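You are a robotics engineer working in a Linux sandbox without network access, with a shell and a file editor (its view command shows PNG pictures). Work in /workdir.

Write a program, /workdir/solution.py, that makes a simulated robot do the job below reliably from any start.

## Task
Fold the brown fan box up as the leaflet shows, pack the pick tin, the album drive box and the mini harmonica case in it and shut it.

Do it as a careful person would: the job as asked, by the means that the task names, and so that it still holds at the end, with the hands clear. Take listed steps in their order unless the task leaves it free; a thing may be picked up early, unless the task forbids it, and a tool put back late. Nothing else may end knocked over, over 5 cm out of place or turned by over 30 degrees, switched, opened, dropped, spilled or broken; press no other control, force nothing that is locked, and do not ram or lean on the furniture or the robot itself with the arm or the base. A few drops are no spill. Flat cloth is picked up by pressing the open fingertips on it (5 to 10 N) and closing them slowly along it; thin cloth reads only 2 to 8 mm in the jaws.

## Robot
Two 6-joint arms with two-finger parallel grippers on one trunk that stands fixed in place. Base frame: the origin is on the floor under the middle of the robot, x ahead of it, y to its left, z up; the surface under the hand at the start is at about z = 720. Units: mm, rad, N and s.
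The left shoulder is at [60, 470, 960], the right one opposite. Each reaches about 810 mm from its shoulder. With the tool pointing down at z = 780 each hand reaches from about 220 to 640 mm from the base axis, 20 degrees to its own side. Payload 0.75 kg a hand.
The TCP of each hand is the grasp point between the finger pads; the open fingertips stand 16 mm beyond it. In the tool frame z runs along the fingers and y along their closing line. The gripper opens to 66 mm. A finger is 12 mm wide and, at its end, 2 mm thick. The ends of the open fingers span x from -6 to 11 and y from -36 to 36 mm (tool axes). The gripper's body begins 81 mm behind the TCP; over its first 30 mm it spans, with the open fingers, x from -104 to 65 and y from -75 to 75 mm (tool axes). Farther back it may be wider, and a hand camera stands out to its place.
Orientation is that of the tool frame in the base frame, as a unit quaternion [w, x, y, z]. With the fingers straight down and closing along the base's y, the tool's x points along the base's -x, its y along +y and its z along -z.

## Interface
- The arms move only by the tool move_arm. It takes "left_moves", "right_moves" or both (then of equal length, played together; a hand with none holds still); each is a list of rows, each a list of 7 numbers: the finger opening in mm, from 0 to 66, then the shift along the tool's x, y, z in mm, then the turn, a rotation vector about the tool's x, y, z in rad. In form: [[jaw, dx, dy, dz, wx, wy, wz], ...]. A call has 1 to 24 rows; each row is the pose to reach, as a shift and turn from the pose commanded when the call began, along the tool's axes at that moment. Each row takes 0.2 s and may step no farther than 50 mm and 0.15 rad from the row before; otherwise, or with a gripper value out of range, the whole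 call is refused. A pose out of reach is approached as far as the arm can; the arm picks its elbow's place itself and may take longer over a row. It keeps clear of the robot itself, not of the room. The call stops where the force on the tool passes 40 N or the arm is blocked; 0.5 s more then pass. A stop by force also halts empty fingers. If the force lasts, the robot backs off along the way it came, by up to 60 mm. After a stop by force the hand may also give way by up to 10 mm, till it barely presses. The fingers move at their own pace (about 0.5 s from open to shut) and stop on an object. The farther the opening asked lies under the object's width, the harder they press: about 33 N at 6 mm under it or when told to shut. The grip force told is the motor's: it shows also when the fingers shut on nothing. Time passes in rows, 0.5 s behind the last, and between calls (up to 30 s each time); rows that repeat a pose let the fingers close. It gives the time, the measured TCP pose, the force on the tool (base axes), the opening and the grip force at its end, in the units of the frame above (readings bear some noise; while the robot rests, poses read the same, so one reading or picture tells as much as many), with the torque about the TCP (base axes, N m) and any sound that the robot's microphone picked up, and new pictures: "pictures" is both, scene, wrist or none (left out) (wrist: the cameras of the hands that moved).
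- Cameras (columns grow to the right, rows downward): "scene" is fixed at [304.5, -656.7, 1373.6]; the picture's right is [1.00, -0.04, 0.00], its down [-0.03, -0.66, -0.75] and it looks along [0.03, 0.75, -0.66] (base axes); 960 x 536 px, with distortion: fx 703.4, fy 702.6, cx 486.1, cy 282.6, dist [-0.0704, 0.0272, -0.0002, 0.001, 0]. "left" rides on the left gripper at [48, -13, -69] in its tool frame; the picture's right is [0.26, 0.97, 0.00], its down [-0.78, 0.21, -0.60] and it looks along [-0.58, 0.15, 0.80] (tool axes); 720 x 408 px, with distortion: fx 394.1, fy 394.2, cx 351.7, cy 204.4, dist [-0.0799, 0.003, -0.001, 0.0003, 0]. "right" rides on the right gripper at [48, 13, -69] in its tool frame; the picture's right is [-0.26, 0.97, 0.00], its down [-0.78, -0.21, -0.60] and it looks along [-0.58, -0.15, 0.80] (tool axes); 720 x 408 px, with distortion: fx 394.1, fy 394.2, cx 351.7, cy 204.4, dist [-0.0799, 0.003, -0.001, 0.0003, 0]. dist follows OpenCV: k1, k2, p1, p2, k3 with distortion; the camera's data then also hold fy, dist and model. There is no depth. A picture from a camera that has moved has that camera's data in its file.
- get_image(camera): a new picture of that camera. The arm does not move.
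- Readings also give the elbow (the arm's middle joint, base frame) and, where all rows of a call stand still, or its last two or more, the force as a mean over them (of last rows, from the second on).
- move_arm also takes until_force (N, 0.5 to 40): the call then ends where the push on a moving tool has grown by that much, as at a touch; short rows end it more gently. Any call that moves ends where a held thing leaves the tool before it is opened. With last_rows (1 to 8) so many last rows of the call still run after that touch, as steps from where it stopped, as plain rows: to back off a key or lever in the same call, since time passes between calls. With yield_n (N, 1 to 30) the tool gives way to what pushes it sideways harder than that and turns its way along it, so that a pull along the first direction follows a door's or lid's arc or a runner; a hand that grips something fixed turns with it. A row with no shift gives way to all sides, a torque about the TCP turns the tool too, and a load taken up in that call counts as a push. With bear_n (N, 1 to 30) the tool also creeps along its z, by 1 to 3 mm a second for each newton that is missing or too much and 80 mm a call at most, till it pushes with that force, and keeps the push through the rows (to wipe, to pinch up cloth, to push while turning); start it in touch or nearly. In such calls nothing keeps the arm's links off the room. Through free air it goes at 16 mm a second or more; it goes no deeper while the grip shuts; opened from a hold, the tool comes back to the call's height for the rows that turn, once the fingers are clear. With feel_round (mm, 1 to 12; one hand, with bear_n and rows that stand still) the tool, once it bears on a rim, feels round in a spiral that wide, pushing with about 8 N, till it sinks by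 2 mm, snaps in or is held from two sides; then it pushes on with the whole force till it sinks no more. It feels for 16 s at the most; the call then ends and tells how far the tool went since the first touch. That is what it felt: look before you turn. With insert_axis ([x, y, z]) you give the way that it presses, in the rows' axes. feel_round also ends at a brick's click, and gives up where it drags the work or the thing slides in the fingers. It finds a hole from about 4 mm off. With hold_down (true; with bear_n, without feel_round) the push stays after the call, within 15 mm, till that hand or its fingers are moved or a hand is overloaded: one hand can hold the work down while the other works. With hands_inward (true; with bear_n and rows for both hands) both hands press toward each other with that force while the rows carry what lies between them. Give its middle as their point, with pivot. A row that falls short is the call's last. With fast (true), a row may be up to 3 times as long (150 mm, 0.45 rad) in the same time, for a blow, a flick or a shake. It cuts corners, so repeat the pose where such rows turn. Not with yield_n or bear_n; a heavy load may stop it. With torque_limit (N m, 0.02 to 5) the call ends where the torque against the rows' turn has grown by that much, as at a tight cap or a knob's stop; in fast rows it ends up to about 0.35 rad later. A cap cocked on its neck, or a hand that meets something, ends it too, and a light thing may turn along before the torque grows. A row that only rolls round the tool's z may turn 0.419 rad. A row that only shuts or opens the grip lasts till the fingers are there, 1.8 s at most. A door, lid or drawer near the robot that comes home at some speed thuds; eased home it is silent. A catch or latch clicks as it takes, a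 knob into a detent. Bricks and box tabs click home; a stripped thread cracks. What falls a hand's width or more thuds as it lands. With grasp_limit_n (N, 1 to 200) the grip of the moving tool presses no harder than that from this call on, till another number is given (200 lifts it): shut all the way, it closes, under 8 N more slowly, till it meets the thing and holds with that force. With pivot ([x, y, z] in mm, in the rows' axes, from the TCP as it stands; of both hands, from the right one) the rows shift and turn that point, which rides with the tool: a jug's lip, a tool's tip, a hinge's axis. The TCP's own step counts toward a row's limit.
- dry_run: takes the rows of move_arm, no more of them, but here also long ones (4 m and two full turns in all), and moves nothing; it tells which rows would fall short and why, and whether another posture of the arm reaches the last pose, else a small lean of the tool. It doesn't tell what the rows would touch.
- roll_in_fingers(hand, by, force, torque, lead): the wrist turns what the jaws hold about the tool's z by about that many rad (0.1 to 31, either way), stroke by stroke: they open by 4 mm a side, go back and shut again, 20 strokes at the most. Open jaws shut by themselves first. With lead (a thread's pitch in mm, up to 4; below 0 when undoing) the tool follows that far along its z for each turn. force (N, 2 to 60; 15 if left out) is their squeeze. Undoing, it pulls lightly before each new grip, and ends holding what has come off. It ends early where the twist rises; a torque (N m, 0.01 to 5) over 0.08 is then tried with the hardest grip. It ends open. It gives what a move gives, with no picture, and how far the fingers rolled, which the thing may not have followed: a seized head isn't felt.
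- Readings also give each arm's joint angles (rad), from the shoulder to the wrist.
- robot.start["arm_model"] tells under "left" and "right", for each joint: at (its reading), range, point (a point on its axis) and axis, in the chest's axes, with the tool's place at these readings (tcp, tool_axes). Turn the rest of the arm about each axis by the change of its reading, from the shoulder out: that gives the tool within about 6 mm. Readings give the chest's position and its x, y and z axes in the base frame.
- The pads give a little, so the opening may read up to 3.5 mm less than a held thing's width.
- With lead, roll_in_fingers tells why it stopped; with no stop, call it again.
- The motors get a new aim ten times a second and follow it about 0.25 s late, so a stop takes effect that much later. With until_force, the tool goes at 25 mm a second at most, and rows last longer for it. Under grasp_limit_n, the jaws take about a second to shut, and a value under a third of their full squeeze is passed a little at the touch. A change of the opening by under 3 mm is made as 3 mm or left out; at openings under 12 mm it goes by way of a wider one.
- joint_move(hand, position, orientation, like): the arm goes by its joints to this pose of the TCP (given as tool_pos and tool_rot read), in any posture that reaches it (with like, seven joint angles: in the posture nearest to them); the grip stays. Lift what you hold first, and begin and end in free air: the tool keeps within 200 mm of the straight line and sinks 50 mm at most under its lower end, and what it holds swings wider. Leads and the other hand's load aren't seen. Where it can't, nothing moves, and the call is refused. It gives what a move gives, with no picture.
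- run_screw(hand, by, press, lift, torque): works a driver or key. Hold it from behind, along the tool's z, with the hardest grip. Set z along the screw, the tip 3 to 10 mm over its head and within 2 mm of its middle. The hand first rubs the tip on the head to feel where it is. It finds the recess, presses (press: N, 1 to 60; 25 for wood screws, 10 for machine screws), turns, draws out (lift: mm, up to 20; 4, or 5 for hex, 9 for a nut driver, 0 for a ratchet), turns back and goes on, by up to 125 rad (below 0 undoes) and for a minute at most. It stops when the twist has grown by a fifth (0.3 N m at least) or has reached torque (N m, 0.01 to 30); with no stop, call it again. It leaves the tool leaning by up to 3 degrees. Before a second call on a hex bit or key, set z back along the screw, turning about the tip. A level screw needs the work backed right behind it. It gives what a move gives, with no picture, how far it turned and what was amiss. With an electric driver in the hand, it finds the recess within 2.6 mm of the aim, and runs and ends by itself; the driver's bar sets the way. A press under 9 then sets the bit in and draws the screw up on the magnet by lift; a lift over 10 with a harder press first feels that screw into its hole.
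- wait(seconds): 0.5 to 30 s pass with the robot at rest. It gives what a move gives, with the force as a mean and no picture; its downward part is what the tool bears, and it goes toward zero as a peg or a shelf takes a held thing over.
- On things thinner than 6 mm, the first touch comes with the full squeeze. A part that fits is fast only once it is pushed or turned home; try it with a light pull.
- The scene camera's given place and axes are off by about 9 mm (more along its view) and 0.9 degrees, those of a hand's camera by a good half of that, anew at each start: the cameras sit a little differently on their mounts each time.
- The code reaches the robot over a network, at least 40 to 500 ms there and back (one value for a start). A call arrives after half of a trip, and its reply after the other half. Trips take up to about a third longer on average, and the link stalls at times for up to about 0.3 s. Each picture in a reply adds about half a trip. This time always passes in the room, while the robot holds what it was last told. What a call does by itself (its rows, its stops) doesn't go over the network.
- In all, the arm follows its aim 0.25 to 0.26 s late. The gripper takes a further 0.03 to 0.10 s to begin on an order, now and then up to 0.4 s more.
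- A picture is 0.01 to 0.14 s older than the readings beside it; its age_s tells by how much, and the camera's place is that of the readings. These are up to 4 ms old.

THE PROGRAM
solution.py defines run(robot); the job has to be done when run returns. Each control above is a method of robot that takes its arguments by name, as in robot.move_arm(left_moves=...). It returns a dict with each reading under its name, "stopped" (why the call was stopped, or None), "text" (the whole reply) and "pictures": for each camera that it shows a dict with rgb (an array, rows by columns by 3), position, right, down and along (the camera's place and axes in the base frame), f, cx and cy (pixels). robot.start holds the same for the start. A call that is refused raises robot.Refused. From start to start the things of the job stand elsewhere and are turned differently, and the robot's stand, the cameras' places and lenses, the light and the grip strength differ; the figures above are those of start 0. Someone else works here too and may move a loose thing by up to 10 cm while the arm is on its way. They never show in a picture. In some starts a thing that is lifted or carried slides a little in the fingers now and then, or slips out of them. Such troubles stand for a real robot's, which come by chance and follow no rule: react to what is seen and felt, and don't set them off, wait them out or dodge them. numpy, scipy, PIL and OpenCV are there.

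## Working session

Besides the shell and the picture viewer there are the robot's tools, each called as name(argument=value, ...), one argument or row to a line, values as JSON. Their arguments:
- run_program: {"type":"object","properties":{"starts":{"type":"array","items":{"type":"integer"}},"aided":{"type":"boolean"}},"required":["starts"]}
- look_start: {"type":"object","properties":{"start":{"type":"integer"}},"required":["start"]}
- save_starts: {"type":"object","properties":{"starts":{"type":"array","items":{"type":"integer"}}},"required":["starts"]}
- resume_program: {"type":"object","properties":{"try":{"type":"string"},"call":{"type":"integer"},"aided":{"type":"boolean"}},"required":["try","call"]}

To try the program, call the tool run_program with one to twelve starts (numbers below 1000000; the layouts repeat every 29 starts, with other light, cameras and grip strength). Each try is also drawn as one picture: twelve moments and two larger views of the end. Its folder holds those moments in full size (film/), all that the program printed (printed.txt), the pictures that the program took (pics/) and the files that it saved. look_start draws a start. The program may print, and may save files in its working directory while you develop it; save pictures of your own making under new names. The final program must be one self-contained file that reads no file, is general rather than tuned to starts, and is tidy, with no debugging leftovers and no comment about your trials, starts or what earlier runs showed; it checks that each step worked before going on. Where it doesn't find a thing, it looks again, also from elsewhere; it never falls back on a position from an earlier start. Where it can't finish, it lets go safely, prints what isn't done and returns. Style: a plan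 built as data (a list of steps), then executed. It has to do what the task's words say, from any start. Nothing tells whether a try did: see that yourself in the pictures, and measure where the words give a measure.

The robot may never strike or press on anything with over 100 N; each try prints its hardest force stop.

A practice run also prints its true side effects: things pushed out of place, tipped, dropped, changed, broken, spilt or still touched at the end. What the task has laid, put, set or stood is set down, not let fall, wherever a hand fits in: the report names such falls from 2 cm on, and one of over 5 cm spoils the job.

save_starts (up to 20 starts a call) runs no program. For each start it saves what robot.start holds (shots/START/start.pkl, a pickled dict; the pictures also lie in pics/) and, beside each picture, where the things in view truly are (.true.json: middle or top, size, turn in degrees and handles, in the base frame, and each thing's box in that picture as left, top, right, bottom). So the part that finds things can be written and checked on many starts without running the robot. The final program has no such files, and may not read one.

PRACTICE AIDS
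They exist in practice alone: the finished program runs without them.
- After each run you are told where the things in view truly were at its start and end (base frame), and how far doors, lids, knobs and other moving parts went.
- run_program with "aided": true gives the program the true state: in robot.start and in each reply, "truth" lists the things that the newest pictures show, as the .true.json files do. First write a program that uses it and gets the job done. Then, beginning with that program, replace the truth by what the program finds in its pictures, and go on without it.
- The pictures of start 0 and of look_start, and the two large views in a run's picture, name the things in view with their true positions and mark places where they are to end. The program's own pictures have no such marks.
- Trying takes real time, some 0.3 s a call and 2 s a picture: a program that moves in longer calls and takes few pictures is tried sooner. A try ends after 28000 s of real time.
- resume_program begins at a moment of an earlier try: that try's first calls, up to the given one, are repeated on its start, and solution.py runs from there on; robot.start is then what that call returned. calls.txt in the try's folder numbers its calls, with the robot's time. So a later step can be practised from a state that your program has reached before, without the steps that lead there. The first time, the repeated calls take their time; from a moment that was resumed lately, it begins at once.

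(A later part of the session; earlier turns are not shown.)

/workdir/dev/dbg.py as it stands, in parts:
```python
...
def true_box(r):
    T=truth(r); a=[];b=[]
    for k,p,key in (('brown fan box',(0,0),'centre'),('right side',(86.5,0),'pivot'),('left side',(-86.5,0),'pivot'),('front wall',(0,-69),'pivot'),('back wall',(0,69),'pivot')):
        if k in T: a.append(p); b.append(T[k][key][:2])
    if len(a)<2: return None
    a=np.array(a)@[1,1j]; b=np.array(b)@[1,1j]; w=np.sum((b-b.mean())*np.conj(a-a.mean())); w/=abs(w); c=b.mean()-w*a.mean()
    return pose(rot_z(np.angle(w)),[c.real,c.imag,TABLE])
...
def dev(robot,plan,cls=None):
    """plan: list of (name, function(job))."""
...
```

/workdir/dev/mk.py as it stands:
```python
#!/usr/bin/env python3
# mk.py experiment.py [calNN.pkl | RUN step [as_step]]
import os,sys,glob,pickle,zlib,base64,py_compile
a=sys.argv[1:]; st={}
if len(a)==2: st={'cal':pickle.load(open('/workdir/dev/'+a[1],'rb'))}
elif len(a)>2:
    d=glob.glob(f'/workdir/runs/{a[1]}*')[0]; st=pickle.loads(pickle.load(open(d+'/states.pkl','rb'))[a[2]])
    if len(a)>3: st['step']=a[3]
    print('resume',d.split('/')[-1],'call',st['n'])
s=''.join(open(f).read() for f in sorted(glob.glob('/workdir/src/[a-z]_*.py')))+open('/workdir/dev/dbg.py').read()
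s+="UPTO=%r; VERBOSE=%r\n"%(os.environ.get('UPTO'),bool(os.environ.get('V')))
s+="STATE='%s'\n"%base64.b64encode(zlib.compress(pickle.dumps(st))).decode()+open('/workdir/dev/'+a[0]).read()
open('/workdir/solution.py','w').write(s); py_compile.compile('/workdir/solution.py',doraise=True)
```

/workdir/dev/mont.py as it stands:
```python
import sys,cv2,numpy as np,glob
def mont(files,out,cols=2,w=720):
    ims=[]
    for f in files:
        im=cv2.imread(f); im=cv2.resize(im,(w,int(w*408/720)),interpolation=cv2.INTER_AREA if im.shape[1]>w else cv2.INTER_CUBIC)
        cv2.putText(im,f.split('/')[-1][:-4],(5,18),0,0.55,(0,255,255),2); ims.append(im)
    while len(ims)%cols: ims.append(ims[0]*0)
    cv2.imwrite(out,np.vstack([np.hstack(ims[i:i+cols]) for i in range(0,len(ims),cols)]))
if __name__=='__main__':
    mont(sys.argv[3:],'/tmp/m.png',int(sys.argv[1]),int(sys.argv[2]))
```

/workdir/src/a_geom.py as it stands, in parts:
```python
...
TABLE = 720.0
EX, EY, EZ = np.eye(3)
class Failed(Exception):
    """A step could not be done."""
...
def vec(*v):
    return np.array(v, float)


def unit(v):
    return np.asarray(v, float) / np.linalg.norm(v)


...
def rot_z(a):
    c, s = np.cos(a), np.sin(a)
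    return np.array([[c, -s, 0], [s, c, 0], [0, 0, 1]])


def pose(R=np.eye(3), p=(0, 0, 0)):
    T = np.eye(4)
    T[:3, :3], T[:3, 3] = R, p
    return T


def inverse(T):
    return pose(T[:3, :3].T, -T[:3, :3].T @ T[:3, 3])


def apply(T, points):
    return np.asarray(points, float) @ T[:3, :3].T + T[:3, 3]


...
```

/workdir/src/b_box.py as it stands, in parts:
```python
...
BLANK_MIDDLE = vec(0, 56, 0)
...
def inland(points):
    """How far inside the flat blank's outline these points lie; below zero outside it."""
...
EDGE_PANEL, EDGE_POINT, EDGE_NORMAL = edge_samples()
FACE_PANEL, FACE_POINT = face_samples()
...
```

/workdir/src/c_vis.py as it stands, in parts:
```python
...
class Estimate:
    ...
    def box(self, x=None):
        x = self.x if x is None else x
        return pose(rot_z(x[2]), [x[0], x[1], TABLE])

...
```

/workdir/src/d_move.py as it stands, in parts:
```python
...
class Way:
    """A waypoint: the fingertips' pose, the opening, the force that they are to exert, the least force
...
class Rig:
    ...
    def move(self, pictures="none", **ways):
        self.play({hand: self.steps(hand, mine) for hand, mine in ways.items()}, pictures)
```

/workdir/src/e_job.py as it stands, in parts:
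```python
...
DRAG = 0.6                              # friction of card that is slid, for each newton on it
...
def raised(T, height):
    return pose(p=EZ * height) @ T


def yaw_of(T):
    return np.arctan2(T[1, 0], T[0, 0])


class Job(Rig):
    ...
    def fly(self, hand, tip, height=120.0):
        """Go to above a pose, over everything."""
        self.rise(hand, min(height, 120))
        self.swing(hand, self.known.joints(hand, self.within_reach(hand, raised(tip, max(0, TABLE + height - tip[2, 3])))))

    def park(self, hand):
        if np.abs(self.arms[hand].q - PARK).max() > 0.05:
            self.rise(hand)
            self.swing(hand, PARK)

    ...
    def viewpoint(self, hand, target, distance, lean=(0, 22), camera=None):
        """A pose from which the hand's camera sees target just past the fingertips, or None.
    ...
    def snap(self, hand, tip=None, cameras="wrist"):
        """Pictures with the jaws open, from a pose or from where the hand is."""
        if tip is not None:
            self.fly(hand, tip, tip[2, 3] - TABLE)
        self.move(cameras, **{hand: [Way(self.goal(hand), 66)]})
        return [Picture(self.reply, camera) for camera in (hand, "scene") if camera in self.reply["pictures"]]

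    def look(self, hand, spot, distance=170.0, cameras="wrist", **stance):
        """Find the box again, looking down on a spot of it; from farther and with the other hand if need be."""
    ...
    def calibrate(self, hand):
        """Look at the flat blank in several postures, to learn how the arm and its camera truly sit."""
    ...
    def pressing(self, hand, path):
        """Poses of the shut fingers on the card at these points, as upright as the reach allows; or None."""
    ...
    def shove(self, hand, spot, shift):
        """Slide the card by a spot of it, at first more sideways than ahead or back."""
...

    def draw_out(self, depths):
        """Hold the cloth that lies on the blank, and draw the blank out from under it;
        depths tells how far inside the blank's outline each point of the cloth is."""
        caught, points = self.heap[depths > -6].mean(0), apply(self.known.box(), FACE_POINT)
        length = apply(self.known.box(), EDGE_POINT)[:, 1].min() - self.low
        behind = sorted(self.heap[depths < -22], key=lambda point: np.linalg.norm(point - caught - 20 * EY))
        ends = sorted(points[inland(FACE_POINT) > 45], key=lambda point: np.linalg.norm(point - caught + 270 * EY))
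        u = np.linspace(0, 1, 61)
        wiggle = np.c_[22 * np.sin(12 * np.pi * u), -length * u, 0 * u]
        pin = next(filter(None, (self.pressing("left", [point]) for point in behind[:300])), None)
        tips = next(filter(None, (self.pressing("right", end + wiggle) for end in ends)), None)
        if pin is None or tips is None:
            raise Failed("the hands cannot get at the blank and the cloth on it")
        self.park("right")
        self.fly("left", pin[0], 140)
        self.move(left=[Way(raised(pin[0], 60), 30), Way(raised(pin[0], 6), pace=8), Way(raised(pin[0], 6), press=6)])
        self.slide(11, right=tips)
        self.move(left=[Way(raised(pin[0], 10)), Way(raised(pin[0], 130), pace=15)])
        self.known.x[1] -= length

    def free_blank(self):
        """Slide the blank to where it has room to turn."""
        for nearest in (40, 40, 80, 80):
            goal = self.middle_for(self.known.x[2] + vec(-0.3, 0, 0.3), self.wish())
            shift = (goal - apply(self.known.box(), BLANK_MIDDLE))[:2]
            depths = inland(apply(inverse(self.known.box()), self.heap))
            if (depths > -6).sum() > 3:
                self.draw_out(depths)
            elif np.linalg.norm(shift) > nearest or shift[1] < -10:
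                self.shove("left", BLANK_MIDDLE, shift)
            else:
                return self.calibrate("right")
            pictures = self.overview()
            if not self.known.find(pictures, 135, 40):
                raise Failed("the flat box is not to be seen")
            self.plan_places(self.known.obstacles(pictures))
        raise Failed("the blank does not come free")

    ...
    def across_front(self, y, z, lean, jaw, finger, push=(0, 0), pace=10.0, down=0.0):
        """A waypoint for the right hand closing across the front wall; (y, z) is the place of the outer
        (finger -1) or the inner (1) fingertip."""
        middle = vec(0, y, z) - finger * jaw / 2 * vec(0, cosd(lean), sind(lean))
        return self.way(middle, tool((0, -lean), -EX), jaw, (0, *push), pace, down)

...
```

View /tmp/m.png

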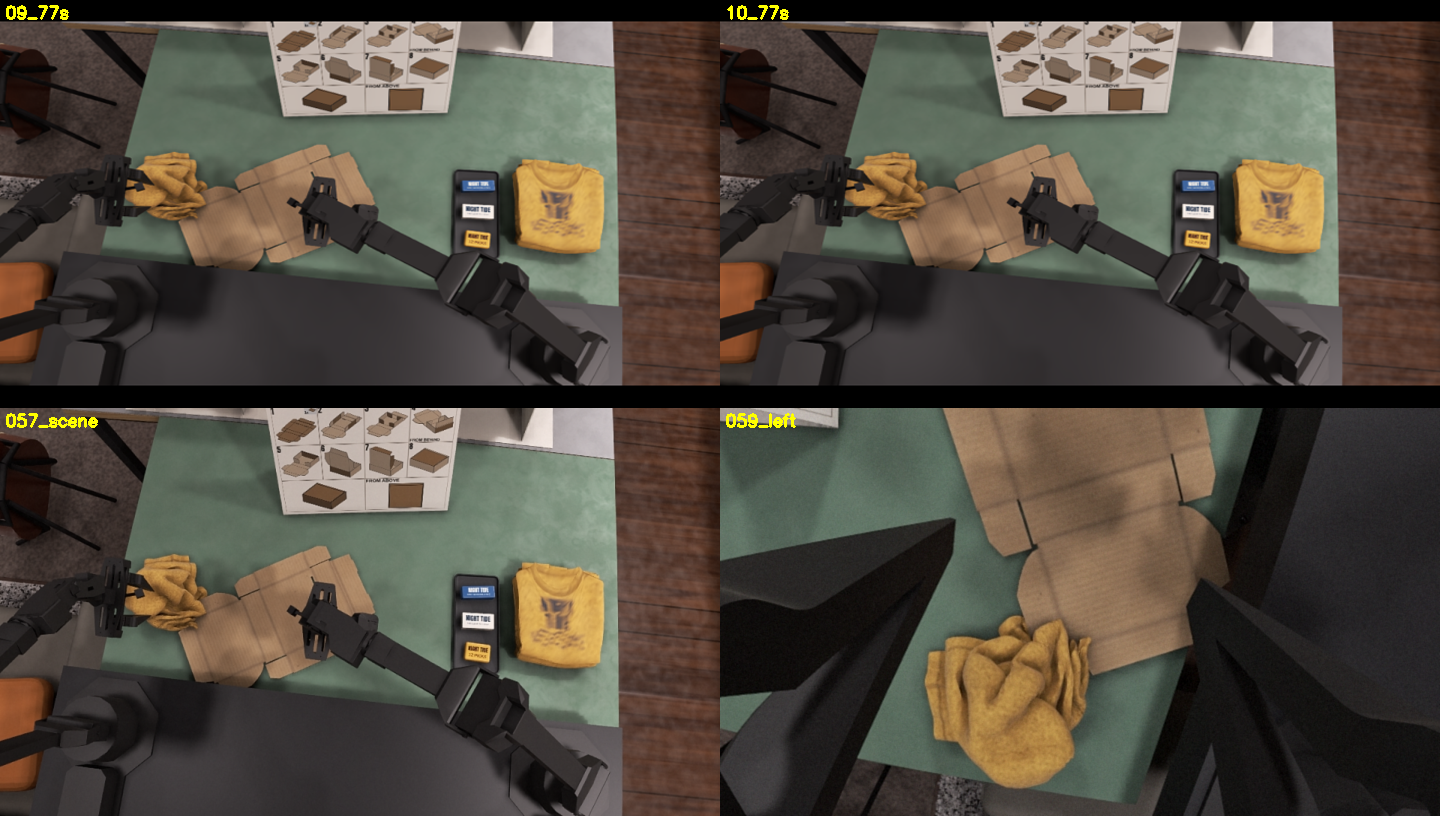

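```bash
cd /workdir; V=1 python dev/mk.py r5.py 073_start13 free
```

```text
resume 073_start13 call 27
```

resume_program(
  try="073_start13",
  call=27,
  aided=true,
)

```text
start 13: the program ran to its end; ended at 88 s after 20 calls; force stops 0; side effects: ts shirt was pushed out of place; picture: runs/076_start13/film.png
truly, at the start (base frame, mm): brown fan box middle [396.0, 299.0, 722.0], turned 179.0 degrees; pick tin middle [416.0, -125.0, 732.0], turned -74.0 degrees; brown fan box inside top [396.0, 297.0, 723.0], turned 179.0 degrees; album drive box middle [486.0, -99.0, 733.0], turned -69.0 degrees; mini harmonica case middle [551.0, -75.0, 734.0], turned -65.0 degrees; brown fan box back wall middle [395.0, 205.0, 722.0], turned to 0.2 degrees (shut 90.0, open 0.0); brown fan box right back ear middle [285.0, 208.0, 722.0], turned to 0.2 degrees (shut 90.0, open 0.0); brown fan box lid middle [394.0, 117.0, 721.0], turned to 0.0 degrees (shut 90.0, open 0.0); brown fan box right side middle [286.0, 300.0, 722.0], turned to -0.0 degrees (shut 90.0, open 0.0); brown fan box right lid wing middle [294.0, 116.0, 722.0], turned to 0.0 degrees (shut 90.0, open 0.0); brown fan box left back ear middle [505.0, 204.0, 722.0], turned to 0.2 degrees (shut 90.0, open 0.0); brown fan box left lid wing middle [494.0, 113.0, 721.0], turned to 0.0 degrees (shut 90.0, open 0.0); brown fan box left side middle [507.0, 297.0, 722.0], turned to -0.0 degrees (shut 90.0, open 0.0); brown fan box front wall middle [398.0, 392.0, 722.0], turned to 0.3 degrees (shut 90.0, open 0.0); brown fan box lid flap middle [392.0, 34.0, 721.0], turned to 0.0 degrees (shut 90.0, open 0.0); brown fan box right front ear middle [287.0, 395.0, 722.0], turned to -0.0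 degrees (shut 90.0, open 0.0)
truly, at the end (base frame, mm): brown fan box middle [399.0, 296.0, 722.0], turned 178.0 degrees; pick tin middle [416.0, -125.0, 732.0], turned -74.0 degrees; brown fan box inside top [399.0, 294.0, 723.0], turned 178.0 degrees; album drive box middle [486.0, -99.0, 733.0], turned -69.0 degrees; mini harmonica case middle [551.0, -75.0, 734.0], turned -65.0 degrees; brown fan box lid middle [393.0, 115.0, 722.0], turned to 0.0 degrees (shut 90.0, open 0.0); brown fan box right lid wing middle [293.0, 115.0, 722.0], turned to 0.4 degrees (shut 90.0, open 0.0); brown fan box back wall middle [396.0, 203.0, 722.0], turned to -0.0 degrees (shut 90.0, open 0.0); brown fan box right back ear middle [286.0, 207.0, 722.0], turned to 0.8 degrees (shut 90.0, open 0.0); brown fan box lid flap middle [391.0, 31.0, 722.0], turned to 0.1 degrees (shut 90.0, open 0.0); brown fan box left lid wing middle [493.0, 109.0, 722.0], turned to 0.0 degrees (shut 90.0, open 0.0); brown fan box right side middle [288.0, 299.0, 722.0], turned to 0.1 degrees (shut 90.0, open 0.0); brown fan box left back ear middle [506.0, 200.0, 722.0], turned to 0.7 degrees (shut 90.0, open 0.0); brown fan box left side middle [509.0, 293.0, 722.0], turned to 0.1 degrees (shut 90.0, open 0.0); brown fan box front wall middle [402.0, 389.0, 722.0], turned to 0.4 degrees (shut 90.0, open 0.0); brown fan box right front ear middle [291.0, 394.0, 722.0], turned to 0.0 degrees (shut 90.0, open 0.0)
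truly, parts that move: brown fan box back wall turns from 90 (shut) to 0 (open) degrees: 0.2 at the start, -0.1 to 0.6 on the way, -0 at the end; brown fan box right back ear turns from 90 (shut) to 0 (open) degrees: 0.2 at the start, 0.2 to 0.8 on the way, 0.8 at the end; brown fan box lid turns from 90 (shut) to 0 (open) degrees: 0 at the start, 0 to 1.5 on the way, 0 at the end; brown fan box right side turns from 90 (shut) to 0 (open) degrees: -0 at the start, -0 to 0.1 on the way, 0.1 at the end; brown fan box right lid wing turns from 90 (shut) to 0 (open) degrees: 0 at the start, 0 to 0.4 on the way, 0.4 at the end; brown fan box left back ear turns from 90 (shut) to 0 (open) degrees: 0.2 at the start, 0.2 to 0.8 on the way, 0.7 at the end; brown fan box left lid wing turns from 90 (shut) to 0 (open) degrees: 0 at the start, 0 to 0 on the way, 0 at the end; brown fan box left side turns from 90 (shut) to 0 (open) degrees: -0 at the start, -0 to 0.1 on the way, 0.1 at the end
== free @ 27
[393.1 297.4   3.1] -48.0 55 11.0
[338.5 467.8 720. ] [342.8 156.4 725.3] [-0.  1. -0.]
28 l [ -5  90 121] e[1 1 1] F[ 0  0 -4] w66 |  
31 r [ 53 150  -6] e[  5   8 -12] F[-1 -4 17] w0 |  
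33 l [  61 -175    6] e[ 2 -1  0] F[ 5 -2 19] w66 |  tou->[370 561 754] y0 
34 l [  60 -175   13] e[ 2 -1  0] F[ 1  1 -5] w6 | lid=1 box[-4  2] -0 tilt 2 
35 l [  59 -181   14] e[0 2 0] F[ 1  7 -6] w6 r [ 52 151  -6] e[  5   9 -12] F[ 0 -4 18] w0 |  box[-4  2] -1 tilt 2 
36 l [  56 -205   17] e[ -3 -13   2] F[ 0  1 -5] w6 r [ 52 151  -6] e[  5   9 -12] F[-3 -9 18] w0 |  tou->[370 579 754] y0 
37 l [  54 -221   19] e[ -5 -20   2] F[ 0  2 -4] w6 r [ 52 153  -6] e[  5  11 -12] F[ 2 -5 20] w0 |  tou->[373 592 754] y0 
38 l [  55 -236   20] e[ -5 -26   2] F[ 1  2 -3] w6 r [ 53 153  -6] e[  5  11 -11] F[ 1 -6 20] w0 |  tou->[375 604 754] y0 
39 l [  53 -254   21] e[ -7 -35   3] F[ 1  2 -3] w6 r [ 53 153  -6] e[  5  11 -11] F[  0 -13  20] w0 |  tou->[378 616 754] y0 
40 l [  55 -268   23] e[ -5 -39   3] F[ 3  3 -2] w6 r [ 53 154  -6] e[  6  12 -12] F[ -1 -16  20] w0 |  tou->[379 626 754] y0 
41 l [  56 -278   24] e[ -4 -40   4] F[ 2  2 -1] w6 r [ 53 154  -6] e[  6  12 -12] F[ -2 -15  20] w0 |  tou->[380 631 754] y0 
42 l [  56 -287   26] e[ -4 -41   5] F[5 3 2] w6 r [ 52 154  -7] e[  5  12 -12] F[ -2 -16  19] w0 |  tou->[381 638 754] y0 
43 l [  62 -245   19] e[ 1  1 -2] F[-1 -1  1] w6 r [ 53 154  -7] e[  5  12 -12] F[ 4 12 27] w0 |  tou->[377 623 752] y0 
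44 l [  61 -247  143] e[0 0 0] F[ 0  0 -5] w50 r [ 47 142 105] e[-1  0 -1] F[-3 -5 -5] w0 | lid=0 
[398.9 296.1] 3.1106966482725125
47 l [  5  34 345] e[ 0  1 -2] F[ 3  0 -1] w66 |  
== end @ 47
lid=0
```

```bash
cd /workdir; python - <<'E'
s=open('src/e_job.py').read()
a=s.index("    def draw_out(self, depths):"); b=s.index("    def free_blank(self):")
s=s[:a]+'''    def draw_out(self, caught):
        """Hold the blank, tug the cloth off it at the place where it is caught, slide the blank away and lay the cloth back."""
        points = apply(self.known.box(), FACE_POINT[inland(FACE_POINT) > 30])
        length = min(apply(self.known.box(), EDGE_POINT)[:, 1].min() - self.low - 5, 110)
        ends = sorted(points, key=lambda point: np.linalg.norm(point - caught + 250 * EY))
        tips = next(filter(None, (self.pressing("right", np.linspace(end, end - EY * length, 12)) for end in ends)), None)
        pinch = self.pressing("left", [caught])
        if tips is None or pinch is None:
            raise Failed("the hands cannot get at the blank and the cloth on it")

        def cloth(pull, twist=0.0, height=10.0, jaw=0, pace=9.0):
            return Way(pose(p=(0, pull, height)) @ pinch[0] @ pose(rot_z(twist)), jaw, pace=pace)

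        self.park("left")
        self.fly("right", tips[0])
        self.move(right=[Way(raised(tips[0], 12), 0), Way(tips[0], pace=5), Way(tips[0], press=10), Way(tips[0], press=20)])
        self.fly("left", pinch[0], 140)
        self.move(left=[cloth(0, 0, 60, 66, 25), cloth(0, 0, 5, 66)] + [cloth(0, 0, 5)] * 5)
        self.move(left=[cloth(30 + 8 * k, 0.9 * (-1) ** k) for k in range(6)] + [cloth(70)],
                  right=[Way(tips[0], push=-EY * force, press=20) for force in (2, 4, 6, 8)])
        self.move(right=[Way(tip, push=-EY * DRAG * 8, press=8) for tip in tips] + [Way(tips[-1]), Way(raised(tips[-1], 80))])
        self.move(left=[cloth(0)] + [cloth(0, jaw=50)] * 3 + [cloth(0, 0, 140, 50, 20)])
        self.known.x[1] -= length

'''+s[b:]
s=s.replace("self.draw_out(depths)","self.draw_out(self.heap[depths > -6].mean(0))")
open('src/e_job.py','w').write(s)
E
cat > dev/r5.py <<'E'
def ft(g):
    g.robot.quiet=False
    depths = inland(apply(inverse(g.known.box()), g.heap))
    print(g.known.x[:3],g.low,(depths>-6).sum(),depths.max())
    g.draw_out(g.heap[depths > -6].mean(0))
    g.reply=g.robot.get_image(camera='scene'); print(true_box(g.reply)[:2,3],yaw_of(true_box(g.reply)))
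    g.snap('left',g.viewpoint('left',vec(340,280,TABLE),350))
def run(robot): dev(robot,[('survey',Job.survey),('free',ft)])
E
V=1 python dev/mk.py r5.py 073_start16 free
```

```text
resume 073_start16 call 27
```

resume_program(
  try="073_start16",
  call=27,
  aided=true,
)

```text
start 16: the program ran to its end; ended at 82 s after 11 calls; force stops 1, the hardest at 40 N; side effects: ts shirt is still touched; picture: runs/077_start16/film.png
truly, at the start (base frame, mm): brown fan box middle [373.0, 98.0, 722.0], turned 33.0 degrees; pick tin middle [320.0, -311.0, 732.0], turned -91.0 degrees; brown fan box inside top [372.0, 100.0, 723.0], turned 33.0 degrees; album drive box middle [394.0, -307.0, 733.0], turned -87.0 degrees; mini harmonica case middle [464.0, -304.0, 734.0], turned -83.0 degrees; merchandise tray middle [392.0, -307.0, 725.0], turned -87.0 degrees; brown fan box front wall middle [423.0, 20.0, 722.0], turned to -0.0 degrees (shut 90.0, open 0.0); brown fan box left side middle [280.0, 38.0, 722.0], turned to 0.0 degrees (shut 90.0, open 0.0); brown fan box left front ear middle [332.0, -41.0, 722.0], turned to 0.0 degrees (shut 90.0, open 0.0); brown fan box wall top middle [438.0, -3.0, 722.0], turned to 0.0 degrees (shut 90.0, open 0.0); brown fan box inner wall middle [453.0, -26.0, 722.0], turned to 0.0 degrees (shut 90.0, open 0.0); brown fan box back wall middle [322.0, 177.0, 722.0], turned to 0.5 degrees (shut 90.0, open 0.0); brown fan box left back ear middle [230.0, 116.0, 722.0], turned to -0.0 degrees (shut 90.0, open 0.0); folded tour t-shirt middle [431.0, -491.0, 772.0], turned -90.0 degrees; brown fan box right side middle [466.0, 158.0, 722.0], turned to -0.0 degrees (shut 90.0, open 0.0); brown fan box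 right front ear middle [517.0, 79.0, 722.0], turned to -0.0 degrees (shut 90.0, open 0.0)
truly, at the end (base frame, mm): brown fan box middle [368.0, 129.0, 722.0], turned 32.0 degrees; pick tin middle [320.0, -311.0, 732.0], turned -91.0 degrees; brown fan box inside top [367.0, 130.0, 724.0], turned 32.0 degrees; album drive box middle [394.0, -307.0, 733.0], turned -87.0 degrees; mini harmonica case middle [464.0, -304.0, 734.0], turned -83.0 degrees; brown fan box left front ear middle [325.0, -10.0, 722.0], turned to 0.8 degrees (shut 90.0, open 0.0); tour t-shirt middle [367.0, 443.0, 748.0], its own corners (two of the hem, then the upper outer ends) [[366.0, 324.0, 721.0], [351.0, 428.0, 723.0], [474.0, 433.0, 721.0], [308.0, 385.0, 732.0]], the middle of its top edge [443.0, 515.0, 724.0], 18% lying open; brown fan box right lid wing middle [355.0, 338.0, 726.0], turned to -1.8 degrees (shut 90.0, open 0.0); brown fan box left side middle [274.0, 70.0, 722.0], turned to 0.1 degrees (shut 90.0, open 0.0); brown fan box front wall middle [418.0, 50.0, 722.0], turned to 0.9 degrees (shut 90.0, open 0.0); brown fan box lid flap middle [228.0, 353.0, 728.0], turned to -0.3 degrees (shut 90.0, open 0.0); brown fan box wall top middle [432.0, 27.0, 722.0], turned to -0.0 degrees (shut 90.0, open 0.0); brown fan box inner wall middle [446.0, 4.0, 722.0], turned to -0.0 degrees (shut 90.0, open 0.0); brown fan box lid middle [272.0, 282.0, 726.0], turned to -0.2 degrees (shut 90.0, open 0.0); brown fan box right back ear middle [412.0, 266.0, 724.0], turned to 0.5 degrees (shut 90.0, open 0.0); brown fan box left back ear middle [225.0, 149.0, 724.0], turned to 0.4 degrees (shut 90.0, open 0.0)
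truly, parts that move: brown fan box front wall turns from 90 (shut) to 0 (open) degrees: -0 at the start, -0 to 0.9 on the way, 0.9 at the end; brown fan box left side turns from 90 (shut) to 0 (open) degrees: 0 at the start, 0 to 0.1 on the way, 0.1 at the end; brown fan box left front ear turns from 90 (shut) to 0 (open) degrees: 0 at the start, 0 to 0.8 on the way, 0.8 at the end; brown fan box wall top turns from 90 (shut) to 0 (open) degrees: 0 at the start, 0 to 0 on the way, -0 at the end; brown fan box inner wall turns from 90 (shut) to 0 (open) degrees: 0 at the start, 0 to 0 on the way, -0 at the end; brown fan box back wall turns from 90 (shut) to 0 (open) degrees: 0.5 at the start, 0.5 to 5.3 on the way, 4 at the end; brown fan box left back ear turns from 90 (shut) to 0 (open) degrees: -0 at the start, -0 to 0.4 on the way, 0.4 at the end; brown fan box right side turns from 90 (shut) to 0 (open) degrees: -0 at the start, -0 to -0 on the way, 0 at the end
== free @ 27
[373.4  96.4   0.6] -252.0 287 33.75659
28 l [ -8  32 120] e[1 1 0] F[ 0 -1 -4] w66 |  
31 r [-48  10   6] e[0 1 3] F[12  7 22] w0 |  
33 l [ 92 228   6] e[-2  0 -2] F[0 1 4] w7 |  tou->[367 410 753] y0 
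34 l [ 98 247  16] e[-34 -40   3] F[-11 -18  -6] w7 r [-51   6   6] e[-3 -3  3] F[10 13 24] w0 | w+=-5 back=5 tou->[361 419 752] y0 
35 l [102 256  16] e[-30 -31   3] F[-10 -20  -6] w7 r [-52   7   7] e[-4 -2  4] F[10 13 24] w0 |  tou->[361 423 750] y0 
36 l [111 267  15] e[-21 -20   2] F[ -9 -21  -8] w7 r [-53   9   7] e[-5  0  4] F[10 13 26] w0 | w+=-4 tou->[364 429 749] y0 box[ 6 13] 1 
37 l [115 270  13] e[-17 -17   0] F[-12 -16  -1] w7 r [-53   9   7] e[-5  0  4] F[ 8 14 26] w0 |  box[ 7 15] 1 
38 r [-83 -43   9] e[ 24  41 -74] F[-8 -4  2] w0 | w+=-2 tou->[368 443 748] y0 box[13 30] -1 tilt 1 stopped in row 10 (right hand): the force on the tool passed its limit
!! solution.py", line 801, in move
!!     self.play({hand: self.steps(hand, mine) for hand, mine in ways.items()}, pictures)
!!     ~~~~~~~~~^^^^^^^^^^^^^^^^^^^^^^^^^^^^^^^^^^^^^^^^^^^^^^^^^^^^^^^^^^^^^^^^^^^^^^^^^
!!   File "solution.py", line 785, in play
!!     raise Failed(f"the arm was stopped: {trouble}")
!! <run_path>.Failed: the arm was stopped: stopped in row 10 (right hand): the force on the tool passed its limit at 40 N (the readings are from after the stop); the comm
!! 
w+=-2 back=5
```

```bash
cd /workdir; cat > dev/r6.py <<'E'
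def ft(g):
    self=g
    g.calibrate('right')
    g.robot.quiet=False
    depths = inland(apply(inverse(g.known.box()), g.heap))
    caught = self.heap[depths > -6].mean(0)
    pin = self.pressing("left", [caught])[0]
    away = unit((caught - apply(g.known.box(),(47,-63,0)))*(1,1,0))
    def hook(y,z,push=(0,0),down=0,pace=5):
        w=g.across_front(y,z,14,66,-1,push,pace,down); w.tip=pose(p=g.known.box()[:3,0]*47)@w.tip; return w
    self.park("right")
    self.fly("left", pin, 140)
    self.move(left=[Way(raised(pin, 60), 66), Way(raised(pin, 5), pace=8)]+[Way(raised(pin, 5), 0)]*5+[Way(raised(pin,8),0,pace=4)])
    self.fly("right", hook(-56,0).tip)
    self.move(right=[hook(-56,14,pace=25),hook(-56,2),hook(-56,2,down=8),hook(-66,1,(-5,0),8,2),hook(-66,0,(-5,0),12,2)])
    for k in range(1,9):
        F=4*k
        self.move(left=[Way(pose(p=away*(15+4*k))@raised(pin,8),0,away*F,pace=4)]*4,right=[hook(-66,0,(-F*0.8,0),12)]*4)
def run(robot): dev(robot,[('survey',Job.survey),('free',ft)])
E
V=1 python dev/mk.py r6.py 073_start16 free
```

```text
resume 073_start16 call 27
```

resume_program(
  try="073_start16",
  call=27,
  aided=true,
)

```text
start 16: the program ran to its end; ended at 86 s after 21 calls; force stops 0; side effects: ts shirt is still touched; picture: runs/078_start16/film.png
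truly, at the start (base frame, mm): brown fan box middle [373.0, 98.0, 722.0], turned 33.0 degrees; pick tin middle [320.0, -311.0, 732.0], turned -91.0 degrees; brown fan box inside top [372.0, 100.0, 723.0], turned 33.0 degrees; album drive box middle [394.0, -307.0, 733.0], turned -87.0 degrees; mini harmonica case middle [464.0, -304.0, 734.0], turned -83.0 degrees; merchandise tray middle [392.0, -307.0, 725.0], turned -87.0 degrees; brown fan box front wall middle [423.0, 20.0, 722.0], turned to -0.0 degrees (shut 90.0, open 0.0); brown fan box left side middle [280.0, 38.0, 722.0], turned to 0.0 degrees (shut 90.0, open 0.0); brown fan box left front ear middle [332.0, -41.0, 722.0], turned to 0.0 degrees (shut 90.0, open 0.0); brown fan box wall top middle [438.0, -3.0, 722.0], turned to 0.0 degrees (shut 90.0, open 0.0); brown fan box inner wall middle [453.0, -26.0, 722.0], turned to 0.0 degrees (shut 90.0, open 0.0); brown fan box back wall middle [322.0, 177.0, 722.0], turned to 0.5 degrees (shut 90.0, open 0.0); brown fan box left back ear middle [230.0, 116.0, 722.0], turned to -0.0 degrees (shut 90.0, open 0.0); folded tour t-shirt middle [431.0, -491.0, 772.0], turned -90.0 degrees; brown fan box right side middle [466.0, 158.0, 722.0], turned to -0.0 degrees (shut 90.0, open 0.0); brown fan box right front ear middle [517.0, 79.0, 722.0], turned to -0.0 degrees (shut 90.0, open 0.0)
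truly, at the end (base frame, mm): brown fan box middle [374.0, 98.0, 723.0], turned 32.0 degrees; pick tin middle [320.0, -311.0, 732.0], turned -91.0 degrees; brown fan box inside top [373.0, 100.0, 725.0], turned 32.0 degrees; album drive box middle [394.0, -307.0, 733.0], turned -87.0 degrees; mini harmonica case middle [464.0, -304.0, 734.0], turned -83.0 degrees; brown fan box right lid wing middle [360.0, 307.0, 726.0], turned to 0.2 degrees (shut 90.0, open 0.0); tour t-shirt middle [368.0, 411.0, 754.0], its own corners (two of the hem, then the upper outer ends) [[363.0, 327.0, 723.0], [343.0, 420.0, 722.0], [471.0, 429.0, 721.0], [299.0, 354.0, 723.0]], the middle of its top edge [438.0, 501.0, 727.0], 17% lying open; brown fan box lid flap middle [232.0, 322.0, 727.0], turned to -0.0 degrees (shut 90.0, open 0.0); brown fan box lid middle [277.0, 251.0, 726.0], turned to -0.0 degrees (shut 90.0, open 0.0); brown fan box right back ear middle [418.0, 236.0, 724.0], turned to -0.0 degrees (shut 90.0, open 0.0); brown fan box back wall middle [324.0, 177.0, 724.0], turned to 0.4 degrees (shut 90.0, open 0.0); brown fan box left lid wing middle [191.0, 200.0, 726.0], turned to -0.0 degrees (shut 90.0, open 0.0); brown fan box right side middle [468.0, 158.0, 723.0], turned to -0.0 degrees (shut 90.0, open 0.0); brown fan box left back ear middle [231.0, 117.0, 724.0], turned to 0.0 degrees (shut 90.0, open 0.0); folded tour t-shirt middle [431.0, -491.0, 772.0], turned -90.0 degrees; brown fan box left side middle [281.0, 39.0, 723.0], turned to 0.0 degrees (shut 90.0, open 0.0)
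truly, parts that move: brown fan box front wall turns from 90 (shut) to 0 (open) degrees: -0 at the start, -0 to -0 on the way, -0 at the end; brown fan box left side turns from 90 (shut) to 0 (open) degrees: 0 at the start, 0 to 0 on the way, 0 at the end; brown fan box left front ear turns from 90 (shut) to 0 (open) degrees: 0 at the start, 0 to 0 on the way, 0 at the end; brown fan box wall top turns from 90 (shut) to 0 (open) degrees: 0 at the start, 0 to 0 on the way, 0 at the end; brown fan box inner wall turns from 90 (shut) to 0 (open) degrees: 0 at the start, 0 to 0 on the way, 0 at the end; brown fan box back wall turns from 90 (shut) to 0 (open) degrees: 0.5 at the start, 0.4 to 0.5 on the way, 0.4 at the end; brown fan box left back ear turns from 90 (shut) to 0 (open) degrees: -0 at the start, -0 to -0 on the way, 0 at the end; brown fan box right side turns from 90 (shut) to 0 (open) degrees: -0 at the start, -0 to -0 on the way, -0 at the end
== free @ 27
   see r127/0/3   off[-0.3 -1.8] -0.1
   see r70/0/2   off[ 2.2 -1.2] 0.1
   see r104/0/3   off[ 1.8 -1.4] 0.1
   see r133/1/2   off[ 1.5 -1.5] 0.1
   see r29/3/2 NO 
   see r31/3/2 NO 
   see r83/0/1   off[ 1.4 -1.5] 0.1
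45 r [ 10  61 115] e[-2  0 -5] F[-1  0 -4] w66 |  
48 l [ 94 229  13] e[0 1 2] F[ 2 -2 -4] w7 |  tou->[368 411 754] y0 box[0 1] -1 tilt 1 
!!  ~~~~~~~~^^^^^^^^^^^^^^^^^^^^^^^^^^
!!   File "solution.py", line 885, in fly
!!     self.swing(hand, self.known.joints(hand, self.within_reach(hand, raised(tip, max(0, TABLE + height - tip[2, 3])))))
!!                                              ~~~~~~~~~~~~~~~~~^^^^^^^^^^^^^^^^^^^^^^^^^^^^^^^^^^^^^^^^^^^^^^^^^^^^^^^
!!   File "solution.py", line 870, in within_reach
!!     raise Failed(f"the {hand} hand cannot get to {np.round(tip[:3, 3])}")
!! <run_path>.Failed: the right hand cannot get to [427. 103. 840.]
!!
```

```bash
cd /workdir; sed -i 's/(47,-63,0)/(-47,-63,0)/; s/\[:3,0\]\*47/[:3,0]*-52/; s/across_front(y,z,14,/across_front(y,z,20,/' dev/r6.py; V=1 python dev/mk.py r6.py 073_start16 free
```

```text
resume 073_start16 call 27
```

resume_program(
  try="073_start16",
  call=27,
  aided=true,
)

```text
start 16: the program ran to its end; ended at 98 s after 27 calls; force stops 0; side effects: fan box is still touched; ts shirt is still touched; picture: runs/079_start16/film.png
truly, at the start (base frame, mm): brown fan box middle [373.0, 98.0, 722.0], turned 33.0 degrees; pick tin middle [320.0, -311.0, 732.0], turned -91.0 degrees; brown fan box inside top [372.0, 100.0, 723.0], turned 33.0 degrees; album drive box middle [394.0, -307.0, 733.0], turned -87.0 degrees; mini harmonica case middle [464.0, -304.0, 734.0], turned -83.0 degrees; merchandise tray middle [392.0, -307.0, 725.0], turned -87.0 degrees; brown fan box front wall middle [423.0, 20.0, 722.0], turned to -0.0 degrees (shut 90.0, open 0.0); brown fan box left side middle [280.0, 38.0, 722.0], turned to 0.0 degrees (shut 90.0, open 0.0); brown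 fan box left front ear middle [332.0, -41.0, 722.0], turned to 0.0 degrees (shut 90.0, open 0.0); brown fan box wall top middle [438.0, -3.0, 722.0], turned to 0.0 degrees (shut 90.0, open 0.0); brown fan box inner wall middle [453.0, -26.0, 722.0], turned to 0.0 degrees (shut 90.0, open 0.0); brown fan box back wall middle [322.0, 177.0, 722.0], turned to 0.5 degrees (shut 90.0, open 0.0); brown fan box left back ear middle [230.0, 116.0, 722.0], turned to -0.0 degrees (shut 90.0, open 0.0); folded tour t-shirt middle [431.0, -491.0, 772.0], turned -90.0 degrees; brown fan box right side middle [466.0, 158.0, 722.0], turned to -0.0 degrees (shut 90.0, open 0.0); brown fan box right front ear middle [517.0, 79.0, 722.0], turned to -0.0 degrees (shut 90.0, open 0.0)
truly, at the end (base frame, mm): brown fan box middle [377.0, 105.0, 723.0], turned 33.0 degrees; brown fan box inside top [376.0, 106.0, 725.0], turned 33.0 degrees; album drive box middle [394.0, -307.0, 733.0], turned -87.0 degrees; mini harmonica case middle [464.0, -304.0, 734.0], turned -83.0 degrees; tour t-shirt middle [367.0, 424.0, 753.0], its own corners (two of the hem, then the upper outer ends) [[367.0, 328.0, 722.0], [343.0, 424.0, 721.0], [471.0, 429.0, 721.0], [303.0, 358.0, 727.0]], the middle of its top edge [443.0, 503.0, 726.0], 16% lying open; brown fan box left side middle [284.0, 45.0, 723.0], turned to 0.3 degrees (shut 90.0, open 0.0); brown fan box right lid wing middle [360.0, 314.0, 728.0], turned to -1.9 degrees (shut 90.0, open 0.0); brown fan box front wall middle [428.0, 27.0, 722.0], turned to 1.5 degrees (shut 90.0, open 0.0); brown fan box left front ear middle [336.0, -35.0, 722.0], turned to 1.4 degrees (shut 90.0, open 0.0); brown fan box wall top middle [442.0, 4.0,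 722.0], turned to 0.0 degrees (shut 90.0, open 0.0); brown fan box lid flap middle [233.0, 327.0, 730.0], turned to -0.1 degrees (shut 90.0, open 0.0); brown fan box inner wall middle [457.0, -19.0, 722.0], turned to 0.0 degrees (shut 90.0, open 0.0); brown fan box lid middle [278.0, 257.0, 728.0], turned to -0.6 degrees (shut 90.0, open 0.0); brown fan box back wall middle [326.0, 183.0, 726.0], turned to 0.4 degrees (shut 90.0, open 0.0); brown fan box left back ear middle [234.0, 122.0, 726.0], turned to 0.0 degrees (shut 90.0, open 0.0); brown fan box right back ear middle [419.0, 243.0, 726.0], turned to -0.0 degrees (shut 90.0, open 0.0)
truly, parts that move: brown fan box front wall turns from 90 (shut) to 0 (open) degrees: -0 at the start, -0 to 2.1 on the way, 1.5 at the end; brown fan box left side turns from 90 (shut) to 0 (open) degrees: 0 at the start, 0 to 0.3 on the way, 0.3 at the end; brown fan box left front ear turns from 90 (shut) to 0 (open) degrees: 0 at the start, 0 to 1.9 on the way, 1.4 at the end; brown fan box wall top turns from 90 (shut) to 0 (open) degrees: 0 at the start, 0 to 0 on the way, 0 at the end; brown fan box inner wall turns from 90 (shut) to 0 (open) degrees: 0 at the start, 0 to 0 on the way, 0 at the end; brown fan box back wall turns from 90 (shut) to 0 (open) degrees: 0.5 at the start, 0.4 to 2.3 on the way, 0.4 at the end; brown fan box left back ear turns from 90 (shut) to 0 (open) degrees: -0 at the start, -0 to -0 on the way, 0 at the end; brown fan box right side turns from 90 (shut) to 0 (open) degrees: -0 at the start, -0 to -0 on the way, -0 at the end
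== free @ 27
   see r128/0/3   off[-0.  -1.7] -0.1
   see r75/0/2   off[ 2.6 -1.1] 0.1
   see r105/0/3   off[ 1.8 -1.4] 0.1
   see r134/0/2   off[ 1.3 -1.6] 0.1
   see r29/3/1 NO 
   see r30/2/2 NO 
   see r83/0/1   off[ 1.3 -1.6] 0.1
45 r [  9  61 115] e[-2  1 -5] F[ 0  0 -5] w66 |  
48 l [ 94 229  13] e[0 1 2] F[ 2 -3 -5] w8 |  tou->[368 411 754] y0 box[-1 -2] -1 tilt 1 
50 r [-51 -33  13] e[1 2 1] F[ 9 11 17] w64 | back=2 
51 l [ 99 239  15] e[-3 -7  3] F[ -4 -15  -7] w8 r [-51 -32  13] e[1 3 2] F[-5  5 17] w64 | w+=-2 tou->[368 415 754] y0 
52 l [106 248  14] e[ 2 -1  3] F[ -5 -18  -5] w7 r [-49 -34  12] e[3 1 0] F[-4 10 16] w63 | front=2 fe-=2 tou->[368 420 754] y0 box[ 7 -1] -0 tilt 2 
53 l [109 252  14] e[ 3 -1  2] F[ -7 -20  -4] w7 r [-48 -34  12] e[4 1 0] F[12 18 14] w63 |  box[ 8 -1] -0 tilt 2 
54 l [108 254  13] e[ 1 -2  1] F[-3 -2 -1] w7 r [-49 -28  13] e[3 7 2] F[-4  1  0] w66 | back=0 tou->[368 424 753] y0 box[6 5] -0 tilt 2 stopped in row 3 (right hand): th
!! ^^^^^^^^^^^^^^^^^^^^^^^^^^^^^^
!!   File "solution.py", line 801, in move
!!     self.play({hand: self.steps(hand, mine) for hand, mine in ways.items()}, pictures)
!!     ~~~~~~~~~^^^^^^^^^^^^^^^^^^^^^^^^^^^^^^^^^^^^^^^^^^^^^^^^^^^^^^^^^^^^^^^^^^^^^^^^^
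!!   File "solution.py", line 785, in play
!!     raise Failed(f"the arm was stopped: {trouble}")
!! <run_path>.Failed: the arm was stopped: stopped in row 3 (right hand): the arm was blocked (hand on something outside); the commanded pose is now the measured one
!! 
back=0 w+=-2 front=2 fe-=2
```

```bash
cd /workdir; cat > dev/r6.py <<'E'
def ft(g):
    self=g
    depths = inland(apply(inverse(g.known.box()), g.heap))
    caught = apply(inverse(g.known.box()),self.heap[depths > -6].mean(0))
    g.shove('left',BLANK_MIDDLE,vec(20,-140))
    g.look('left',(0,150),250)
    g.look('right',(0,100),250)
    g.robot.quiet=False
    print(g.known.x[:3],caught)
    pin = self.pressing("left", [apply(g.known.box(),caught)+EY*18])[0]
    hold= self.pressing("right", [apply(g.known.box(),vec(50,185,0))])[0]
    self.park("left"); self.fly("right", hold)
    self.move(right=[Way(raised(hold,12),0),Way(hold,pace=5),Way(hold,press=10),Way(hold,press=18)])
    self.fly("left", pin, 140)
    self.move(left=[Way(raised(pin, 60), 66), Way(raised(pin, 5), pace=8)]+[Way(raised(pin, 5), 0)]*5+[Way(raised(pin,8),0,pace=4)])
    for k in range(1,9):
        self.move('both' if k in (3,6,8) else 'none',left=[Way(pose(p=EY*(10+4*k))@raised(pin,8+9*k),0,pace=4)]*2,right=[Way(hold,press=18)]*2)
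def run(robot): dev(robot,[('survey',Job.survey),('free',ft)])
E
V=1 python dev/mk.py r6.py 073_start16 free
```

```text
resume 073_start16 call 27
```

resume_program(
  try="073_start16",
  call=27,
  aided=true,
)

```text
start 16: the program ran to its end; ended at 89 s after 23 calls; force stops 0; side effects: ts shirt was pushed out of place; fan box lid is still touched; ts shirt is still touched; picture: runs/080_start16/film.png
truly, at the start (base frame, mm): brown fan box middle [373.0, 98.0, 722.0], turned 33.0 degrees; pick tin middle [320.0, -311.0, 732.0], turned -91.0 degrees; brown fan box inside top [372.0, 100.0, 723.0], turned 33.0 degrees; album drive box middle [394.0, -307.0, 733.0], turned -87.0 degrees; mini harmonica case middle [464.0, -304.0, 734.0], turned -83.0 degrees; merchandise tray middle [392.0, -307.0, 725.0], turned -87.0 degrees; brown fan box front wall middle [423.0, 20.0, 722.0], turned to -0.0 degrees (shut 90.0, open 0.0); brown fan box left side middle [280.0, 38.0, 722.0], turned to 0.0 degrees (shut 90.0, open 0.0); brown fan box left front ear middle [332.0, -41.0, 722.0], turned to 0.0 degrees (shut 90.0, open 0.0); brown fan box wall top middle [438.0, -3.0, 722.0], turned to 0.0 degrees (shut 90.0, open 0.0); brown fan box inner wall middle [453.0, -26.0, 722.0], turned to 0.0 degrees (shut 90.0, open 0.0); brown fan box back wall middle [322.0, 177.0, 722.0], turned to 0.5 degrees (shut 90.0, open 0.0); brown fan box left back ear middle [230.0, 116.0, 722.0], turned to -0.0 degrees (shut 90.0, open 0.0); folded tour t-shirt middle [431.0, -491.0, 772.0], turned -90.0 degrees; brown fan box right side middle [466.0, 158.0, 722.0], turned to -0.0 degrees (shut 90.0, open 0.0); brown fan box right front ear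 middle [517.0, 79.0, 722.0], turned to -0.0 degrees (shut 90.0, open 0.0)
truly, at the end (base frame, mm): brown fan box middle [384.0, -8.0, 721.0], turned 33.0 degrees; pick tin middle [320.0, -311.0, 732.0], turned -91.0 degrees; brown fan box inside top [383.0, -6.0, 723.0], turned 33.0 degrees; album drive box middle [394.0, -307.0, 733.0], turned -87.0 degrees; mini harmonica case middle [464.0, -304.0, 734.0], turned -83.0 degrees; brown fan box lid middle [284.0, 142.0, 733.0], turned to 11.0 degrees (shut 90.0, open 0.0); brown fan box right lid wing middle [366.0, 200.0, 734.0], turned to 1.0 degrees (shut 90.0, open 0.0); brown fan box back wall middle [332.0, 70.0, 721.0], turned to -0.1 degrees (shut 90.0, open 0.0); tour t-shirt middle [366.0, 342.0, 762.0], its own corners (two of the hem, then the upper outer ends) [[406.0, 260.0, 722.0], [347.0, 342.0, 722.0], [433.0, 449.0, 721.0], [311.0, 253.0, 758.0]], the middle of its top edge [339.0, 459.0, 723.0], 19% lying open; brown fan box lid flap middle [239.0, 211.0, 748.0], turned to -2.3 degrees (shut 90.0, open 0.0); brown fan box right back ear middle [425.0, 131.0, 722.0], turned to 0.5 degrees (shut 90.0, open 0.0); brown fan box left lid wing middle [199.0, 90.0, 734.0], turned to 0.8 degrees (shut 90.0, open 0.0); brown fan box left back ear middle [241.0, 9.0, 722.0], turned to 0.6 degrees (shut 90.0, open 0.0); brown fan box right side middle [476.0, 53.0, 722.0], turned to 1.1 degrees (shut 90.0, open 0.0); brown fan box left side middle [291.0, -69.0, 722.0], turned to 1.3 degrees (shut 90.0, open 0.0); brown fan box front wall middle [435.0, -86.0, 722.0], turned to 0.1 degrees (shut 90.0, open 0.0)
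truly, parts that move: brown fan box front wall turns from 90 (shut) to 0 (open) degrees: -0 at the start, -0 to 0.1 on the way, 0.1 at the end; brown fan box left side turns from 90 (shut) to 0 (open) degrees: 0 at the start, 0 to 1.3 on the way, 1.3 at the end; brown fan box left front ear turns from 90 (shut) to 0 (open) degrees: 0 at the start, 0 to 0.1 on the way, 0.1 at the end; brown fan box wall top turns from 90 (shut) to 0 (open) degrees: 0 at the start, 0 to 0 on the way, 0 at the end; brown fan box inner wall turns from 90 (shut) to 0 (open) degrees: 0 at the start, 0 to 0 on the way, 0 at the end; brown fan box back wall turns from 90 (shut) to 0 (open) degrees: 0.5 at the start, -0.1 to 0.7 on the way, -0.1 at the end; brown fan box left back ear turns from 90 (shut) to 0 (open) degrees: -0 at the start, -0 to 0.6 on the way, 0.6 at the end; brown fan box right side turns from 90 (shut) to 0 (open) degrees: -0 at the start, -0 to 1.1 on the way, 1.1 at the end
== free @ 27
   see l168/1/6   off[-1. -2.] 0.1
36 l [208 386 321] e[0 0 2] F[ 4 -5  2] w66 |  tou->[367 335 750] y0 
   see r191/10/4   off[-0.8  4.3] 0.2
[391.  -18.5   0.6] [ 94.3 228.1   0. ]
40 r [ 49 185   8] e[-1  0  4] F[10  5 22] w0 | w+=2 
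42 l [101 243  11] e[-3  0  0] F[-1 -1 -6] w4 | flap=2 
43 l [101 251  18] e[-12  -3  -2] F[ -3 -11 -13] w4 r [ 47 185   9] e[-3  0  4] F[ 5  3 27] w0 |  tou->[364 336 750] y0 
44 l [100 255  25] e[-15  -3  -4] F[ -5 -14 -20] w4 r [ 47 185   9] e[-3  0  5] F[ 5  2 26] w0 | lid=2 
45 l [ 98 258  32] e[-19  -4  -6] F[ -7 -16 -23] w4 r [ 47 188  12] e[-3  3  7] F[ 5  4 27] w0 | lid=4 flap=0 
46 l [ 98 261  40] e[-21  -3  -7] F[ -7 -17 -25] w4 r [ 47 192  14] e[-3  7 10] F[ 5  4 27] w0 | lid=7 tou->[363 338 754] y0 
47 l [ 97 264  47] e[-24  -3  -9] F[ -8 -18 -27] w4 r [ 48 195  19] e[-2 10 15] F[ 6  5 28] w0 | lid=10 flap=-1 
48 l [107 269  58] e[-16  -2  -8] F[ -6 -16 -23] w4 r [ 46 196  17] e[-4 11 12] F[ 5  5 27] w0 | lid=9 s-=1 tou->[365 341 756] y0 box[ 1 11] 0 
49 l [106 273  66] e[-20  -1  -9] F[ -6 -16 -25] w4 r [ 46 196  18] e[-4 11 14] F[ 4  4 28] w0 | lid=11 tou->[364 341 759] y0 box[ 1 12] -0 
50 l [111 277  77] e[-17  -1  -6] F[ -5 -14 -20] w4 r [ 47 195  18] e[-3 10 14] F[ 6  5 25] w0 | flap=-3 tou->[366 342 762] y0 box[ 0 13] -1 
== end @ 50
w+=2 flap=-3 lid=11 s-=1
```

```bash
cd /workdir; rm -f /tmp/m.png; ls runs/080_start16/pics | grep png | tr '\n' ' '; python dev/mont.py 2 720 $(ls runs/080_start16/pics/*right.png | tail -4) $(ls runs/080_start16/pics/*left.png | tail -2)
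```

```text
036_left.png 046_left.png 051_right.png 060_left.png 060_right.png 060_scene.png 063_left.png 063_right.png 063_scene.png 065_left.png 065_right.png 065_scene.png 
```

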